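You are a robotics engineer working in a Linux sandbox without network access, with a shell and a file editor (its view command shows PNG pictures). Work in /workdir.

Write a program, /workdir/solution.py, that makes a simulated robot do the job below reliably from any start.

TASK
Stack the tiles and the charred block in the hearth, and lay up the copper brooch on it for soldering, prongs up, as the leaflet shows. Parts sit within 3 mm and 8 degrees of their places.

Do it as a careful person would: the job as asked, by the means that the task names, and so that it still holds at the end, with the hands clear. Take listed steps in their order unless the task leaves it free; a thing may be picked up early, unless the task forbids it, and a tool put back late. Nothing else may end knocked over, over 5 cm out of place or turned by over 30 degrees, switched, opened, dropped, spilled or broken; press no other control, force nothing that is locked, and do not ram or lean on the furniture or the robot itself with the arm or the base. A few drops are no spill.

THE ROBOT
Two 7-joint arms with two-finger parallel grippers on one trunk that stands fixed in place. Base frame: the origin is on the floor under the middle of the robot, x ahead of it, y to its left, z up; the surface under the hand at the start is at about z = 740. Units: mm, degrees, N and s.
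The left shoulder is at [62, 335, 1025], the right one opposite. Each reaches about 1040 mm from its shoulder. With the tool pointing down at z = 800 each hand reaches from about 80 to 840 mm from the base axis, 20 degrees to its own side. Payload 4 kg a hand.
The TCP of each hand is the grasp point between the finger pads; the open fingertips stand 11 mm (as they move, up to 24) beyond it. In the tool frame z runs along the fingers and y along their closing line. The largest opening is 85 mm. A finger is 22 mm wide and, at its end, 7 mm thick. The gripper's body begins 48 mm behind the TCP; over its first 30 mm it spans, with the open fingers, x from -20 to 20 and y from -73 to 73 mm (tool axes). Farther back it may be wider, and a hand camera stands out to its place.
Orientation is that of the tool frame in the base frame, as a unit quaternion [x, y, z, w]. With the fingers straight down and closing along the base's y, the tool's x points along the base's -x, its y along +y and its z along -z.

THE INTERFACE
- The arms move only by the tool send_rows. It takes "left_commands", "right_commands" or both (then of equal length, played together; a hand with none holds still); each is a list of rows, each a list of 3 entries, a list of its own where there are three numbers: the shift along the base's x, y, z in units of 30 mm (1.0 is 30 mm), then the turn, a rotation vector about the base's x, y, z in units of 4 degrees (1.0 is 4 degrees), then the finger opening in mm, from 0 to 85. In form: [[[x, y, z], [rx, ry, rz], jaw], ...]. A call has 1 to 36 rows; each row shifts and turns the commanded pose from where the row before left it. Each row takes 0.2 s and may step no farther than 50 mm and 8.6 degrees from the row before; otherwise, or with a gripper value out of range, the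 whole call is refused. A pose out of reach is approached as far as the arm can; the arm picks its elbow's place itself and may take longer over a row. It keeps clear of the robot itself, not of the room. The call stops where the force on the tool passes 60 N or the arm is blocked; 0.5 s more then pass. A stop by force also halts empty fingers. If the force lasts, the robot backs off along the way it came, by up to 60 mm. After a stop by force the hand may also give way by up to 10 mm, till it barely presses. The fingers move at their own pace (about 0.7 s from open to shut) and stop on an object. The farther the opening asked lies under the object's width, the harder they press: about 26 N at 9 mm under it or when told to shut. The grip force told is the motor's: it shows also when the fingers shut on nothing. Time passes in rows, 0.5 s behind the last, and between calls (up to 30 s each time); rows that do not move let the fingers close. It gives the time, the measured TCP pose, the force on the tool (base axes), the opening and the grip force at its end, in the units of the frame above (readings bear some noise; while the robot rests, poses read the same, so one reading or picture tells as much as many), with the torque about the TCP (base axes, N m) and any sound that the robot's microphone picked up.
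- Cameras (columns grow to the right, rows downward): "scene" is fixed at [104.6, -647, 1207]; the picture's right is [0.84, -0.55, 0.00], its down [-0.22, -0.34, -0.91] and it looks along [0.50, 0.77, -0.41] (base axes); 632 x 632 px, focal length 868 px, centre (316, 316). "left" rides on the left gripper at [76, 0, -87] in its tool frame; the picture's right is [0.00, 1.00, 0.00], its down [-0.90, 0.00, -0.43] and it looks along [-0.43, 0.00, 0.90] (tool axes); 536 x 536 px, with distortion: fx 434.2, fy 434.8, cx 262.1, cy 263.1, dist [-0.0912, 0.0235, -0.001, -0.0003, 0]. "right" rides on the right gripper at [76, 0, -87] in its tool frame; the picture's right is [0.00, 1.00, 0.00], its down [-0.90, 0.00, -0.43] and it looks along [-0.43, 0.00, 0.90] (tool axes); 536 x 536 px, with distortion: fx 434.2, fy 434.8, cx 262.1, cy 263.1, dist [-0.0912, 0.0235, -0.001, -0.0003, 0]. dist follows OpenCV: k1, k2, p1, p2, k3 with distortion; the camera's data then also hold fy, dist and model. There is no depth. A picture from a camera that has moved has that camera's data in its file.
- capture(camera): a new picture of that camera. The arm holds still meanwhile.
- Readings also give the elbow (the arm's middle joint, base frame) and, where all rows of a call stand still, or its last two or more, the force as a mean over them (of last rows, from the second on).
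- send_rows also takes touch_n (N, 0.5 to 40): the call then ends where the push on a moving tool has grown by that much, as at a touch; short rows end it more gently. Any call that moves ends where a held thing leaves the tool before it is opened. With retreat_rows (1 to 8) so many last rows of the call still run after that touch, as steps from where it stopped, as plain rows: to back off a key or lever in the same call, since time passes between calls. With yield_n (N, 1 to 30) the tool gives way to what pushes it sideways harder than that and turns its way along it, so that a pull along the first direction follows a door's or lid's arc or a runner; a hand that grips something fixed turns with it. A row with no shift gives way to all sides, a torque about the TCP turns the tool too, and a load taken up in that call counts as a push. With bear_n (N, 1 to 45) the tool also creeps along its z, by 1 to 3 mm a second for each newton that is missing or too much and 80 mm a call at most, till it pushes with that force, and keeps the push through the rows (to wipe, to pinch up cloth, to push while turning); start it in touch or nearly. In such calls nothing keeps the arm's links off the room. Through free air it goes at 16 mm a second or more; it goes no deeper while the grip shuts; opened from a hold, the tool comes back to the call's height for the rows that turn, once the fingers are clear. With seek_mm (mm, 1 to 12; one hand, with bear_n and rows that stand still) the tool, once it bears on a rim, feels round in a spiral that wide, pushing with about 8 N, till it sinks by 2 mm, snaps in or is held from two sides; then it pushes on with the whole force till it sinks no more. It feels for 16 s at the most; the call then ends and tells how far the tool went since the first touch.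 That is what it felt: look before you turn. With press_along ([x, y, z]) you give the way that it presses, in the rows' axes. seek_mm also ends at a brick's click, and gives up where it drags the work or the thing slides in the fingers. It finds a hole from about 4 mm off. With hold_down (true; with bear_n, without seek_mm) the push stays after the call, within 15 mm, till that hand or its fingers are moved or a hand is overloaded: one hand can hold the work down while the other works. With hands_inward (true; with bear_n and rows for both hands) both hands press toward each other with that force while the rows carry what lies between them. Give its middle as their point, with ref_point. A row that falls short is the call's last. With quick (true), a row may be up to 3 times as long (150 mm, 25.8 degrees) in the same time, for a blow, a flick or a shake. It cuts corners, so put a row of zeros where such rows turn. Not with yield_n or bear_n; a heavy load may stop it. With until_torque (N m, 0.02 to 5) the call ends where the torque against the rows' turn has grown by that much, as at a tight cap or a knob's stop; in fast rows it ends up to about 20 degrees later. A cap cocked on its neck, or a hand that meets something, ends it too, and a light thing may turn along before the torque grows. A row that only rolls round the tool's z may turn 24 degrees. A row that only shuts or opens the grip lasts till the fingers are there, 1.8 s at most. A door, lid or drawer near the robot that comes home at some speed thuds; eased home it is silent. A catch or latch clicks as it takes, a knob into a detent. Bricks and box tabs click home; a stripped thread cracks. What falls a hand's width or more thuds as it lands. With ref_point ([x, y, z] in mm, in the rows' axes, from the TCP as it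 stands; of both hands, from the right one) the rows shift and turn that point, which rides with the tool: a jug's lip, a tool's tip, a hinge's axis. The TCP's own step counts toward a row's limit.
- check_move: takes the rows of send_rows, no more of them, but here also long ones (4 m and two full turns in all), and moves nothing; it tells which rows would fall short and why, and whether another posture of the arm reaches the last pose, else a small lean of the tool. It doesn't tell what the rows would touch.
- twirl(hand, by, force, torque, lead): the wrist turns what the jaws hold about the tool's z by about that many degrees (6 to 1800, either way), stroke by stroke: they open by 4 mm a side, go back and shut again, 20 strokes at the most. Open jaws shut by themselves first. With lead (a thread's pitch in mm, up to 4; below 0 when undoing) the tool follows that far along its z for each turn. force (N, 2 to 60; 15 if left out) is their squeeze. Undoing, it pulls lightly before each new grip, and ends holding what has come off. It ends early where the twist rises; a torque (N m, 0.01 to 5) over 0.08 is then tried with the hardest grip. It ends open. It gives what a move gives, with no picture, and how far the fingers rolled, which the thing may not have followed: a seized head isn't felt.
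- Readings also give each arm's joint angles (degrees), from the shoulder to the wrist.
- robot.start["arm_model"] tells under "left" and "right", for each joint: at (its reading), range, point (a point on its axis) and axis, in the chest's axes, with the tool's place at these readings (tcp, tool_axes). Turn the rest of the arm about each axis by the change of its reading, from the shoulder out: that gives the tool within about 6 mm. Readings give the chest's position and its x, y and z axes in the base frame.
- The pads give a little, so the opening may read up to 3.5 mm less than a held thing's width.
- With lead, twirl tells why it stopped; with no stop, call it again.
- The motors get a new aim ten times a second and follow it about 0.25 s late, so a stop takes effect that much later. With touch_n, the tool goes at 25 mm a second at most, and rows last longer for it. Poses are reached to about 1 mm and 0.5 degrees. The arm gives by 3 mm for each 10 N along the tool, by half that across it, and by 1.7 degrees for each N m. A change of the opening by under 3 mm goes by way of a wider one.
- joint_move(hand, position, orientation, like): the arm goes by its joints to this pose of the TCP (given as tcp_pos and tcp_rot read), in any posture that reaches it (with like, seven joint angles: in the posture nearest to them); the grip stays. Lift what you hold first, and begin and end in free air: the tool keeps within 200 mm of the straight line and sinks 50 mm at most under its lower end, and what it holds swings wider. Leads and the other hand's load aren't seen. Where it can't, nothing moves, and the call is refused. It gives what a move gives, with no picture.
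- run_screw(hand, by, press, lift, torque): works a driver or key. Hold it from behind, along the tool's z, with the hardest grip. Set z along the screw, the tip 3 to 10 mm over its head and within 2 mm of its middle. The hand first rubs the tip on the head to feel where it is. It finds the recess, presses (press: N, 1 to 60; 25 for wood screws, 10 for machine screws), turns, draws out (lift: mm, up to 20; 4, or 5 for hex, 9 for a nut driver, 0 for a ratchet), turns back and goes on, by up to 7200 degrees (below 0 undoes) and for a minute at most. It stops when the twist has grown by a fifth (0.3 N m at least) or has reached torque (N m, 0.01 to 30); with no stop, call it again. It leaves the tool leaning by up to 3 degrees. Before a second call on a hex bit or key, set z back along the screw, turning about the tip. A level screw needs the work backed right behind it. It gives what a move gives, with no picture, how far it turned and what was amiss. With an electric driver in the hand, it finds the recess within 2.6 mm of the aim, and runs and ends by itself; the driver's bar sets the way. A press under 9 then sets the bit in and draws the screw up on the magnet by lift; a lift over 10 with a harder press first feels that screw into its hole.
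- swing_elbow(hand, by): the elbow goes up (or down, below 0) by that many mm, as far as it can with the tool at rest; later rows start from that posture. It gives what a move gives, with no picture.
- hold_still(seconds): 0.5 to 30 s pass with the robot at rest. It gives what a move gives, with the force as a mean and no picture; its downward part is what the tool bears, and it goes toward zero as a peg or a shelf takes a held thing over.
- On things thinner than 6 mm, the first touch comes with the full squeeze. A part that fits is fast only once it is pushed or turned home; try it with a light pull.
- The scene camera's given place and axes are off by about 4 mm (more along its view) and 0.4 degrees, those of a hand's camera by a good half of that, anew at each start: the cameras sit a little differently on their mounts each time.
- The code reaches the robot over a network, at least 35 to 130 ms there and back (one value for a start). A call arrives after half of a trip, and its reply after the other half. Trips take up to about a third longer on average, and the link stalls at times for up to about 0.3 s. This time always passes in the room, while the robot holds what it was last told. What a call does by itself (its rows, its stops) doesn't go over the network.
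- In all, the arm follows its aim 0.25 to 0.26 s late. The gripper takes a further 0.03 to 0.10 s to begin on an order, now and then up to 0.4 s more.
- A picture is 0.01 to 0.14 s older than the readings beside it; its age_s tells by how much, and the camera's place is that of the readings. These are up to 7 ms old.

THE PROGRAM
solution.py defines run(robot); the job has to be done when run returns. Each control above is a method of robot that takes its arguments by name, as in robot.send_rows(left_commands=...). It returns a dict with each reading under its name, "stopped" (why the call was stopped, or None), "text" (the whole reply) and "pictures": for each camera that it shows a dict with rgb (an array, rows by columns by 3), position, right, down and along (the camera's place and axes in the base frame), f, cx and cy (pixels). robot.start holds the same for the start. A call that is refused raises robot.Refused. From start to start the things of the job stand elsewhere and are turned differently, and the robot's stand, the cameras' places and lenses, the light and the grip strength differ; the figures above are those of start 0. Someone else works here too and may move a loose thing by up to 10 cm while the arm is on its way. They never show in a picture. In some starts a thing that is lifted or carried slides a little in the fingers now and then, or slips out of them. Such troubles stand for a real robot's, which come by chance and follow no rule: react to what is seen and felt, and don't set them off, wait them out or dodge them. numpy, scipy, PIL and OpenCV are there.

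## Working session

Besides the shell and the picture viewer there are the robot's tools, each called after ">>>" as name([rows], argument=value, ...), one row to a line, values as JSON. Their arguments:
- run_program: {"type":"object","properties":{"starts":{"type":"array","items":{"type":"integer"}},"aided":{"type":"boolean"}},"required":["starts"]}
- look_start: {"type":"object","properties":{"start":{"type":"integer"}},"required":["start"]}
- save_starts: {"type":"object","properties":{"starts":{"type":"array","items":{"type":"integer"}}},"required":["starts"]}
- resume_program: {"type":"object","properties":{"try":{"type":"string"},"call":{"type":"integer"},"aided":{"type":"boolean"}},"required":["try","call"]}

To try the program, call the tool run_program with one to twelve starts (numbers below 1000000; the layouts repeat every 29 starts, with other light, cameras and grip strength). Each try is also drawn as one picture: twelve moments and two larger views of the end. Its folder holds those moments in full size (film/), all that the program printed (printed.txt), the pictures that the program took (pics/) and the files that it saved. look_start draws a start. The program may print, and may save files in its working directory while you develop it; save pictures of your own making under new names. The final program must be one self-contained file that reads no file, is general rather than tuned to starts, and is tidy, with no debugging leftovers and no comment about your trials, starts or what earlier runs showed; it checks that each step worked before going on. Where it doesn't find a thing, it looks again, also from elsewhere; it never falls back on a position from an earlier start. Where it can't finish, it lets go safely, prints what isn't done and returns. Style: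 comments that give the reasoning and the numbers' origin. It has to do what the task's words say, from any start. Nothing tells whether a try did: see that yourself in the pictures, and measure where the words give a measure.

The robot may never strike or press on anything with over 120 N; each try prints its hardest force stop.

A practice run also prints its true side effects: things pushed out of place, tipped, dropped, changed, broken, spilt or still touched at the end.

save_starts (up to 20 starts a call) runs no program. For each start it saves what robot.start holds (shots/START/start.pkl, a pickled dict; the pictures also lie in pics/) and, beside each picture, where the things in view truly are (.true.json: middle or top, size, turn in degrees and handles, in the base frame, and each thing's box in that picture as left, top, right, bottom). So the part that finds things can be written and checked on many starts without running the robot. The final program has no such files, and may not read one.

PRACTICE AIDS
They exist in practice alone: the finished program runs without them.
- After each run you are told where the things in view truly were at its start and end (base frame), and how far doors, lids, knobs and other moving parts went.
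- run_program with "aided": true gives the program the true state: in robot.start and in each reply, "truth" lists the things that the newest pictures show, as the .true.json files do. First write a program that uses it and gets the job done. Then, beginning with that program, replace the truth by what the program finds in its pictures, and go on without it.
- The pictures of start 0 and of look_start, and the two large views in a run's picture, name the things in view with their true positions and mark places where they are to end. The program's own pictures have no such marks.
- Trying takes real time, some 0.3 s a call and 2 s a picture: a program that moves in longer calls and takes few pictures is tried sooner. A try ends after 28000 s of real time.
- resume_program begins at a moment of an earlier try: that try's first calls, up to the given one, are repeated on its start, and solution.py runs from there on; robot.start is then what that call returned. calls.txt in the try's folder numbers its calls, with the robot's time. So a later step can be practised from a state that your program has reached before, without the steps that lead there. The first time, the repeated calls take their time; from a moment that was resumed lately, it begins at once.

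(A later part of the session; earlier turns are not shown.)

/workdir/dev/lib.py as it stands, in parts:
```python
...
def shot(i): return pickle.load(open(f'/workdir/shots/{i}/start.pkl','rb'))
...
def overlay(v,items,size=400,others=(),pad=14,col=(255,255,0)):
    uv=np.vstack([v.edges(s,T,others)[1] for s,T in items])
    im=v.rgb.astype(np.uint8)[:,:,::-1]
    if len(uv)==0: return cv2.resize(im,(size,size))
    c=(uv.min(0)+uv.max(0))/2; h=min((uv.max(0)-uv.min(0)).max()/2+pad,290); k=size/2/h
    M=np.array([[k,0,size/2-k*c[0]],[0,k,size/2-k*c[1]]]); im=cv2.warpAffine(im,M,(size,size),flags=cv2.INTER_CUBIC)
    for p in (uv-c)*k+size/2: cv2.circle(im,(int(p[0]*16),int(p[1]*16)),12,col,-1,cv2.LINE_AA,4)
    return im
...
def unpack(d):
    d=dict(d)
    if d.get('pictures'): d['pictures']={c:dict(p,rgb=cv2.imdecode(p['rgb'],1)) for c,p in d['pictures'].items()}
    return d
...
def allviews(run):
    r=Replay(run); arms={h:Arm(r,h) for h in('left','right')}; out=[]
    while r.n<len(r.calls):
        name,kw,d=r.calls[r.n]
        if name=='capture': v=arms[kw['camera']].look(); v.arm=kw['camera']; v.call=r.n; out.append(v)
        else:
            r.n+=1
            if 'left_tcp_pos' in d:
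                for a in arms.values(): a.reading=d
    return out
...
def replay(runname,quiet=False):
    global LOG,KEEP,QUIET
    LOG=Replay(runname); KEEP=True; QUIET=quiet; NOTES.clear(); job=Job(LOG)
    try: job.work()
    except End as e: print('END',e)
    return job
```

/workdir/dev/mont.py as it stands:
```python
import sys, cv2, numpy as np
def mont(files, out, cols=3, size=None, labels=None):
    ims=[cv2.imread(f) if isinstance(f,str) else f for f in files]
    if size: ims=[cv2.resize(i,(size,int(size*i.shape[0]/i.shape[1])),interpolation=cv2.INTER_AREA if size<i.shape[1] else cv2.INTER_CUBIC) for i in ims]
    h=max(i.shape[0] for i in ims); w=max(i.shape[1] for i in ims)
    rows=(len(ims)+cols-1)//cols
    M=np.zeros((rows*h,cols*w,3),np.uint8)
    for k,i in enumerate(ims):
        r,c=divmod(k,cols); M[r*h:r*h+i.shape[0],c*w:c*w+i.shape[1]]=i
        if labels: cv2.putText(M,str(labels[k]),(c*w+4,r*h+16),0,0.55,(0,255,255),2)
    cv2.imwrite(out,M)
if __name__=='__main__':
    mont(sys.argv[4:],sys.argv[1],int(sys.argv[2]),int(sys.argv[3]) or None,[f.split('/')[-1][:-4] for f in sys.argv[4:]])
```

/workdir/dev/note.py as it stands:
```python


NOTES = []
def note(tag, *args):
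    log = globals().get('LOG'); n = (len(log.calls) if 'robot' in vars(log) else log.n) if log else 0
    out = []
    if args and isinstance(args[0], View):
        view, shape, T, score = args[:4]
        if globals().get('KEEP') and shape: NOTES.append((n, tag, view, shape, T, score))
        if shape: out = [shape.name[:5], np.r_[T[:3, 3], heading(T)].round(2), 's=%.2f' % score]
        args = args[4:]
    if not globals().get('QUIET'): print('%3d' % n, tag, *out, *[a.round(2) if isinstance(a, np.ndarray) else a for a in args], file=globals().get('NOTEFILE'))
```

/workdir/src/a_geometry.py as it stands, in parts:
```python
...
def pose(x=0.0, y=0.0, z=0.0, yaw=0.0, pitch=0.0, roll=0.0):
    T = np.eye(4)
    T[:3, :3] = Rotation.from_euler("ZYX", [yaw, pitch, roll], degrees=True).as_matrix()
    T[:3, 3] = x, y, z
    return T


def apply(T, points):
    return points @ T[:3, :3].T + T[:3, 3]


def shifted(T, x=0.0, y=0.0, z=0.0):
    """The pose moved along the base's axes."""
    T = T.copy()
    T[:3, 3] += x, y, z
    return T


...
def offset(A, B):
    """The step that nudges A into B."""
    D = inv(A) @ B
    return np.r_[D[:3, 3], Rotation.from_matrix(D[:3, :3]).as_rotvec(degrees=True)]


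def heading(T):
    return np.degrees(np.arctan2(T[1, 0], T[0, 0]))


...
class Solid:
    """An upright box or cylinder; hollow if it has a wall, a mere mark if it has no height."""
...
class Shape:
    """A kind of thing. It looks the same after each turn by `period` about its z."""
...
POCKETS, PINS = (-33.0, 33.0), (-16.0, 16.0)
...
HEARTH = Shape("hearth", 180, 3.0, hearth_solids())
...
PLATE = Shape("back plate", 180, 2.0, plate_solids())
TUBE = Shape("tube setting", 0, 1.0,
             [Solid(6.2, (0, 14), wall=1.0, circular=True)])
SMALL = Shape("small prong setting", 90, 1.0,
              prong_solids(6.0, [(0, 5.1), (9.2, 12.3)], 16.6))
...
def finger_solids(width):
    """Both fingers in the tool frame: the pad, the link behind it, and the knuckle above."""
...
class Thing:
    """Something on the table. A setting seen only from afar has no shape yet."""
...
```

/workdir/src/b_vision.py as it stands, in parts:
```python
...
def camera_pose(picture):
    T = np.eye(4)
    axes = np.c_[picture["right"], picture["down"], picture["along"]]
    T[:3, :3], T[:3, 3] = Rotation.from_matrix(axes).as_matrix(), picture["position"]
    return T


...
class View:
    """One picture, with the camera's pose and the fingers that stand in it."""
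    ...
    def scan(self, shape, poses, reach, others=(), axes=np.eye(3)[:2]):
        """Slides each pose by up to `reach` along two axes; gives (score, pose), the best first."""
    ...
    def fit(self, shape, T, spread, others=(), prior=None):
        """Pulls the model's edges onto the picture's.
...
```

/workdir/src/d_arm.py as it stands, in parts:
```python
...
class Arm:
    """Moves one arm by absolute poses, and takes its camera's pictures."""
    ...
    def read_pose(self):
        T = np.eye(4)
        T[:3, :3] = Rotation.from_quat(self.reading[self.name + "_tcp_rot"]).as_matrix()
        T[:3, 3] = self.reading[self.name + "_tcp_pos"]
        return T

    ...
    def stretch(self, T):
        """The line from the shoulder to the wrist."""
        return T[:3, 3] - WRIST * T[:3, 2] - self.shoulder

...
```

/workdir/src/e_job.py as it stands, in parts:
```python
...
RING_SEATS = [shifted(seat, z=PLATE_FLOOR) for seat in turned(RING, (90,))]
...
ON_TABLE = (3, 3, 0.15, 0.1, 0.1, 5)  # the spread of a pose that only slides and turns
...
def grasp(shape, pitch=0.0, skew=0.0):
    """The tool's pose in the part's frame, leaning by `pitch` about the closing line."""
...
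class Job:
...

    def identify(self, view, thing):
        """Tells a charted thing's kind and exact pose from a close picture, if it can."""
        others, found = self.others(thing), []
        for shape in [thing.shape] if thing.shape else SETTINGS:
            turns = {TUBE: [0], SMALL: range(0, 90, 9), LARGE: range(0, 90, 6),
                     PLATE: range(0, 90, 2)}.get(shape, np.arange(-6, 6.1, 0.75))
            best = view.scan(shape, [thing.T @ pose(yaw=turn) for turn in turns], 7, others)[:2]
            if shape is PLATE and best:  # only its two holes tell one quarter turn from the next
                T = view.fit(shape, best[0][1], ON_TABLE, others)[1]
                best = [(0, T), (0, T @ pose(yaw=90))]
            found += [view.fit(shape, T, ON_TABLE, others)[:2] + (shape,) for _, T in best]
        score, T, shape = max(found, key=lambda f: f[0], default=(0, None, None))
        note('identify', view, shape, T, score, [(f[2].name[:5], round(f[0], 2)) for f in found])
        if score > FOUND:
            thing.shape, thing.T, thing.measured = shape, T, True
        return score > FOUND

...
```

View /workdir/view/a.png

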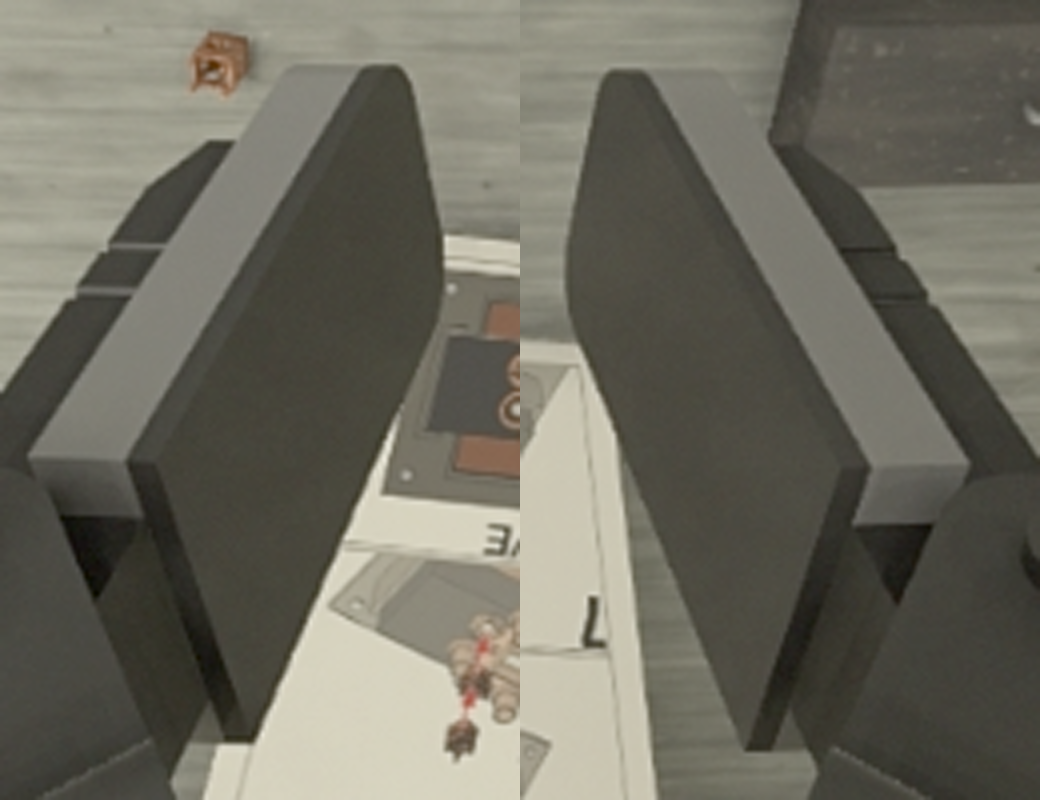

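```bash
cd /workdir && cat > /tmp/e.py <<'E'
exec(open('/workdir/dev/lib.py').read())
NOF=Thing(Shape('x',0,30,[Solid(1,(-500,-499))]),np.eye(4))
def views():
    for i in range(29):
        s=shot(i)
        for h in('left','right'):
            T=np.eye(4); T[:3,:3]=Rotation.from_quat(s[h+'_tcp_rot']).as_matrix(); T[:3,3]=s[h+'_tcp_pos']
            p=s['pictures'][h]
            yield i,h,View(p,inv(T)@camera_pose(p),NOF)
vs=list(views())
def pads(p):
    hx,y0,y1,y2,z0,z1=p
    return Shape('pads',0,1.5,[Solid((hx,(b-a)/2),(z0,z1),(0,s*(a+b)/2)) for s in(-1,1) for a,b in((y0,y1),(y1,y2))])
p=np.array([11,42.5,43.8,49.5,-27,10.5])
def fitall(p,Ts=None):
    sh=pads(p); out=[]
    for k,(i,h,v) in enumerate(vs):
        if Ts is None:
            T=v.scan(sh,[pose(z=z) for z in np.arange(-4,4.1,1)],5)[0][1]
        else: T=Ts[k]
        sc,T,w=v.fit(sh,T,(3,3,3,.3,.3,.3),prior=np.eye(4)); out.append((sc,T))
    return out
r=fitall(p); Ts=[T for _,T in r]
def rep(r):
    o=np.array([offset(np.eye(4),T) for _,T in r]); s=np.array([x for x,_ in r])
    print('score',s.mean().round(3),s.min().round(2),'mean',o.mean(0),'sd',o.std(0)); return s.mean()
best=rep(r)
for it in range(2):
  for j in range(6):
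    for d in(.3,-.3):
        while True:
            q=p.copy(); q[j]+=d/(1+it); r2=fitall(q,Ts); s=np.mean([x for x,_ in r2])
            if s>best+.001: best,p,r,Ts=s,q,r2,[T for _,T in r2]
            else: break
  print(p); rep(r)
sh=pads(p)
mont([overlay(vs[k][2],[(sh,Ts[k])],1000)[330:740] for k in(0,27)],'view/a.png',1,None,None)
E
time python /tmp/e.py
```

```text
score 0.558 0.5 mean [ 0.5  -0.14  0.09  0.08  0.03  0.05] sd [1.68 1.5  2.32 0.15 0.1  0.12]
[ 11.   42.5  44.1  48.9 -26.1  10.2]
score 0.669 0.55 mean [ 0.15 -0.13 -0.6   0.04  0.04  0.05] sd [1.69 1.5  2.29 0.15 0.08 0.09]
[ 10.85  42.5   44.1   48.9  -26.1   10.2 ]
score 0.675 0.55 mean [ 0.25 -0.13 -0.69  0.05 -0.03  0.06] sd [1.69 1.51 2.32 0.15 0.1  0.12]
real	0m28.595s
user	0m33.201s
sys	0m0.264s
```

View /workdir/view/a.png

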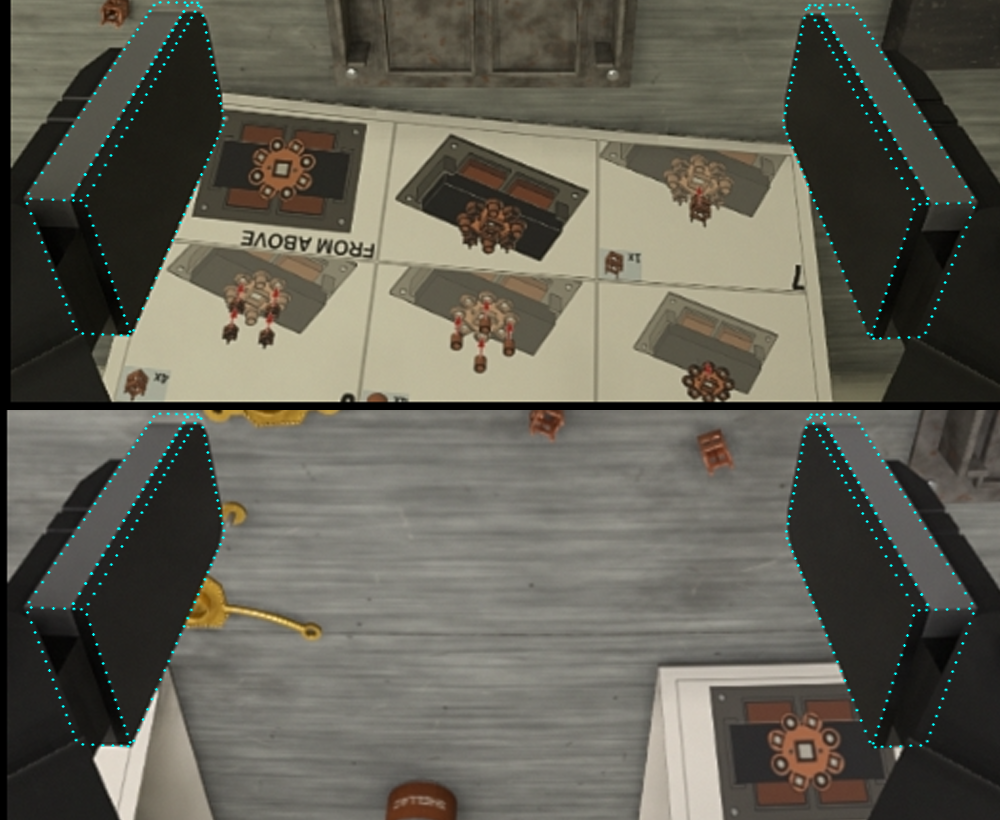

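```bash
cd /workdir && cat > /tmp/e.py <<'E'
exec(open('/workdir/dev/lib.py').read())
job=replay('008_start0',True)
def variant(half,bands,top,z0,bars):
    solids=[Solid(half,b,wall=.92) for b in bands]
    for turn in range(0,360,90):
        prong,bar=apply(pose(yaw=turn),np.array([[half-1,half-1,0],[half-.5,0,0]]))
        solids.append(Solid(.95,(z0,top),prong[:2],circular=True))
        if bars: solids.append(Solid((.4,.83),(bands[0][1],bands[1][0]),bar[:2],turn))
    return solids
B=[(0,5.1),(9.2,12.3)]
V={'now':SMALL,'nobar':Shape('s',90,1,variant(6,B,16.6,5.1,0)),'nobar0':Shape('s',90,1,variant(6,B,16.6,0,0)),'tips':Shape('s',90,1,variant(6,B,16.6,12.2,0)),'tips11':Shape('s',90,1,variant(6,B,16.6,11,0))}
for name,sh in V.items():
    pos=[];neg=[];grip=[]
    for n,tag,v,s,T,sc in NOTES:
        if s is SMALL: (grip if tag=='grip' else pos).append(v.fit(sh,T,ON_TABLE)[0])
        if s is TUBE and tag=='identify' and sc>.75:
            b=v.scan(sh,[T@pose(yaw=t) for t in range(0,90,9)],7)[:2]; neg.append(max(v.fit(sh,x[1],ON_TABLE)[0] for x in b))
    print(name,'pos',np.round(pos,2),'grip',np.round(np.mean(grip),2),'neg',np.round(neg,2))
HOLES=Shape('holes',180,.4,[Solid(2.25,(2.1,2.1),(x,0),circular=True) for x in PINS])
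ims=[]
for n,tag,v,s,T,sc in NOTES:
    if s is PLATE and n<140:
        print(n,tag,[np.round(v.scan(HOLES,[T@pose(yaw=t)],.4,[Thing(PLATE,T)])[0][0],2) if v.scan(HOLES,[T@pose(yaw=t)],.4,[Thing(PLATE,T)]) else None for t in(0,90)])
E
python /tmp/e.py | grep -v Looking
```

```text
now pos [0.6  0.46 0.62 0.57 0.44 0.57 0.52 0.43 0.57 0.53 0.45 0.57 0.47] grip 0.46 neg [0.33 0.26 0.29 0.35 0.25 0.3  0.26]
nobar pos [0.63 0.51 0.67 0.63 0.49 0.65 0.57 0.48 0.64 0.58 0.48 0.64 0.52] grip 0.52 neg [0.38 0.31 0.33 0.4  0.32 0.36 0.3 ]
nobar0 pos [0.66 0.53 0.67 0.65 0.51 0.66 0.58 0.49 0.64 0.59 0.5  0.65 0.53] grip 0.52 neg [0.4  0.33 0.35 0.42 0.34 0.39 0.32]
tips pos [0.62 0.52 0.68 0.63 0.5  0.68 0.57 0.49 0.64 0.6  0.51 0.64 0.52] grip 0.51 neg [0.37 0.29 0.35 0.43 0.33 0.35 0.29]
tips11 pos [0.62 0.53 0.68 0.63 0.51 0.68 0.57 0.49 0.64 0.59 0.5  0.65 0.52] grip 0.51 neg [0.36 0.28 0.34 0.43 0.34 0.35 0.28]
122 identify [np.float64(0.89), np.float64(0.06)]
125 remeasure [np.float64(0.74), np.float64(0.33)]
128 remeasure [np.float64(0.73), None]
130 grip [np.float64(0.82), None]
132 grip [np.float64(0.82), None]
134 grip [np.float64(0.7), None]
138 remeasure [np.float64(0.41), np.float64(-0.06)]
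```

```bash
cd /workdir && cat > /tmp/e.py <<'E'
exec(open('/workdir/dev/lib.py').read())
class R: pass
rows=[]
for i in range(29):
    r=R(); r.start=shot(i); vs=[]
    for h in('left','right'):
        a=Arm(r,h); p=r.start['pictures'][h]
        vs.append(View(p,camera_pose(p),Thing(Shape('f',0,30,finger_solids(85)),a.tool)))
    p=r.start['pictures']['scene']; v=View(p,camera_pose(p),vs[0].fingers)
    best=(0,None)
    for x in range(610,740,30):
        for y in range(-60,200,30):
            f=v.scan(HEARTH,[pose(x,y,740,90+t) for t in(-3,0,3)],17)
            if f and f[0][0]>best[0]: best=f[0]
    sc,T,_=v.fit(HEARTH,best[1],ON_TABLE)
    arms=[Arm(r,h) for h in('left','right')]
    P=T@pose(z=42); out=[]
    for lift in(0,28):
        out.append(max(min(norm(a.stretch(shifted(P@s@inv(inv(grasp(SMALL))),z=lift))) for a in arms) for s in RING_SEATS))
    rows.append(T); print(i,'%.2f'%sc,T[:2,3].round(),round(heading(T),1),np.round(out),flush=True)
pickle.dump(rows,open('dev/hearths.pkl','wb'))
E
time python /tmp/e.py
```

```text
0 0.61 [672.  93.] 89.8 [695. 699.]
1 0.72 [728.  84.] 89.9 [750. 754.]
2 0.50 [653. 117.] 90.1 [669. 673.]
3 0.44 [618. 120.] 89.7 [635. 640.]
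4 0.17 [607. 125.] 89.8 [623. 628.]
5 0.63 [655.  25.] 90.1 [707. 711.]
6 0.42 [608.  70.] 89.8 [646. 651.]
7 0.65 [613.  74.] 90.1 [649. 654.]
8 0.64 [663. 127.] 90.2 [674. 679.]
9 0.70 [617.  25.] 90.0 [674. 679.]
10 0.65 [616. -29.] 90.1 [670. 675.]
11 0.68 [607. -36.] 90.0 [660. 665.]
12 0.72 [626.  33.] 90.3 [679. 684.]
13 0.35 [663. 170.] 90.1 [661. 666.]
14 0.69 [656.  23.] 89.9 [709. 714.]
15 0.56 [666.  74.] 90.4 [696. 700.]
16 0.59 [595.  49.] 90.0 [644. 649.]
17 0.67 [665.  20.] 89.8 [718. 723.]
18 0.37 [603. 169.] 90.2 [605. 610.]
19 0.61 [601. -51.] 89.8 [649. 654.]
20 0.75 [614.  69.] 89.6 [652. 657.]
21 0.72 [614. 120.] 89.9 [631. 636.]
22 0.31 [610. 127.] 90.1 [625. 630.]
23 0.62 [616.  76.] 90.0 [650. 655.]
24 0.74 [606.  25.] 90.0 [665. 670.]
25 0.59 [613.  71.] 89.8 [650. 655.]
26 0.59 [605.  71.] 90.1 [643. 648.]
27 0.56 [659.  18.] 90.0 [713. 718.]
28 0.41 [663.  34.] 89.8 [710. 714.]
real	0m26.522s
user	0m26.587s
sys	0m0.151s
```

```bash
cd /workdir && cat > /tmp/e.py <<'E'
exec(open('/workdir/dev/lib.py').read())
for i in range(0,29,3):
    s=shot(i); print(i,s['chest position'],np.round(s['chest axes'],3).ravel(),s['arm_model']['left']['point'][1],s['arm_model']['right']['point'][1],s['left_tcp_pos'],s['right_tcp_pos'])
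print([k for k in s])
E
python /tmp/e.py
```

```text
0 [0.1, -0.1, 1024.8] [ 1. -0.  0.  0.  1.  0.  0.  0.  1.] [61.7, 335.1, 0.0] [56.5, -334.0, 0.0] [451.6, 87.0, 1081.0] [464.1, -283.2, 1049.5]
3 [0.1, -0.0, 1024.8] [ 1. -0.  0.  0.  1.  0.  0.  0.  1.] [56.5, 334.1, 0.0] [60.0, -335.4, 0.0] [492.0, 312.4, 1018.6] [522.4, -149.1, 990.3]
6 [0.2, -0.0, 1024.8] [ 1. -0.  0.  0.  1.  0.  0.  0.  1.] [61.9, 335.0, 0.0] [59.2, -335.3, 0.0] [515.0, 357.6, 1053.3] [514.4, -174.8, 996.2]
9 [-0.1, 0.1, 1024.8] [ 1. -0.  0.  0.  1.  0.  0.  0.  1.] [61.1, 335.3, 0.0] [56.3, -333.9, 0.0] [441.6, 128.2, 1087.6] [457.3, -293.6, 1078.4]
12 [0.0, 0.1, 1024.8] [ 1. -0.  0.  0.  1.  0.  0.  0.  1.] [61.7, 335.1, 0.0] [56.8, -334.3, 0.0] [539.3, 65.9, 1073.2] [529.6, -335.7, 988.4]
15 [-0.0, -0.1, 1024.7] [ 1. -0.  0.  0.  1.  0.  0.  0.  1.] [58.6, 335.2, 0.0] [56.7, -334.2, 0.0] [496.1, 221.8, 1063.9] [471.5, -270.4, 1052.4]
18 [0.1, 0.1, 1024.7] [ 1. -0.  0.  0.  1.  0.  0.  0.  1.] [56.1, 333.7, 0.0] [59.4, -335.3, 0.0] [449.8, 305.6, 1047.5] [515.8, -170.8, 1005.3]
21 [-0.1, 0.1, 1024.9] [ 1. -0.  0.  0.  1.  0.  0.  0.  1.] [60.6, 335.3, 0.0] [56.6, -334.2, 0.0] [528.2, 127.6, 996.0] [470.2, -272.5, 1031.9]
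24 [0.0, -0.0, 1024.8] [ 1. -0.  0.  0.  1.  0.  0.  0.  1.] [60.0, 335.4, 0.0] [58.1, -335.0, 0.0] [511.9, 182.0, 985.3] [496.0, -222.1, 1001.2]
27 [0.2, -0.0, 1024.9] [1. 0. 0. 0. 1. 0. 0. 0. 1.] [58.7, 335.2, 0.0] [58.8, -335.2, 0.0] [505.2, 200.9, 983.7] [508.5, -192.4, 1015.7]
['stopped', 'text', 't', 'left_tcp_pos', 'left_tcp_rot', 'left_contact_force', 'left_ft_torque', 'left_width', 'left_grip_force', 'left_joint angles', 'left_elbow', 'right_tcp_pos', 'right_tcp_rot', 'right_contact_force', 'right_ft_torque', 'right_width', 'right_grip_force', 'right_joint angles', 'right_elbow', 'chest position', 'chest axes', 'pictures', 'arm_model']
```

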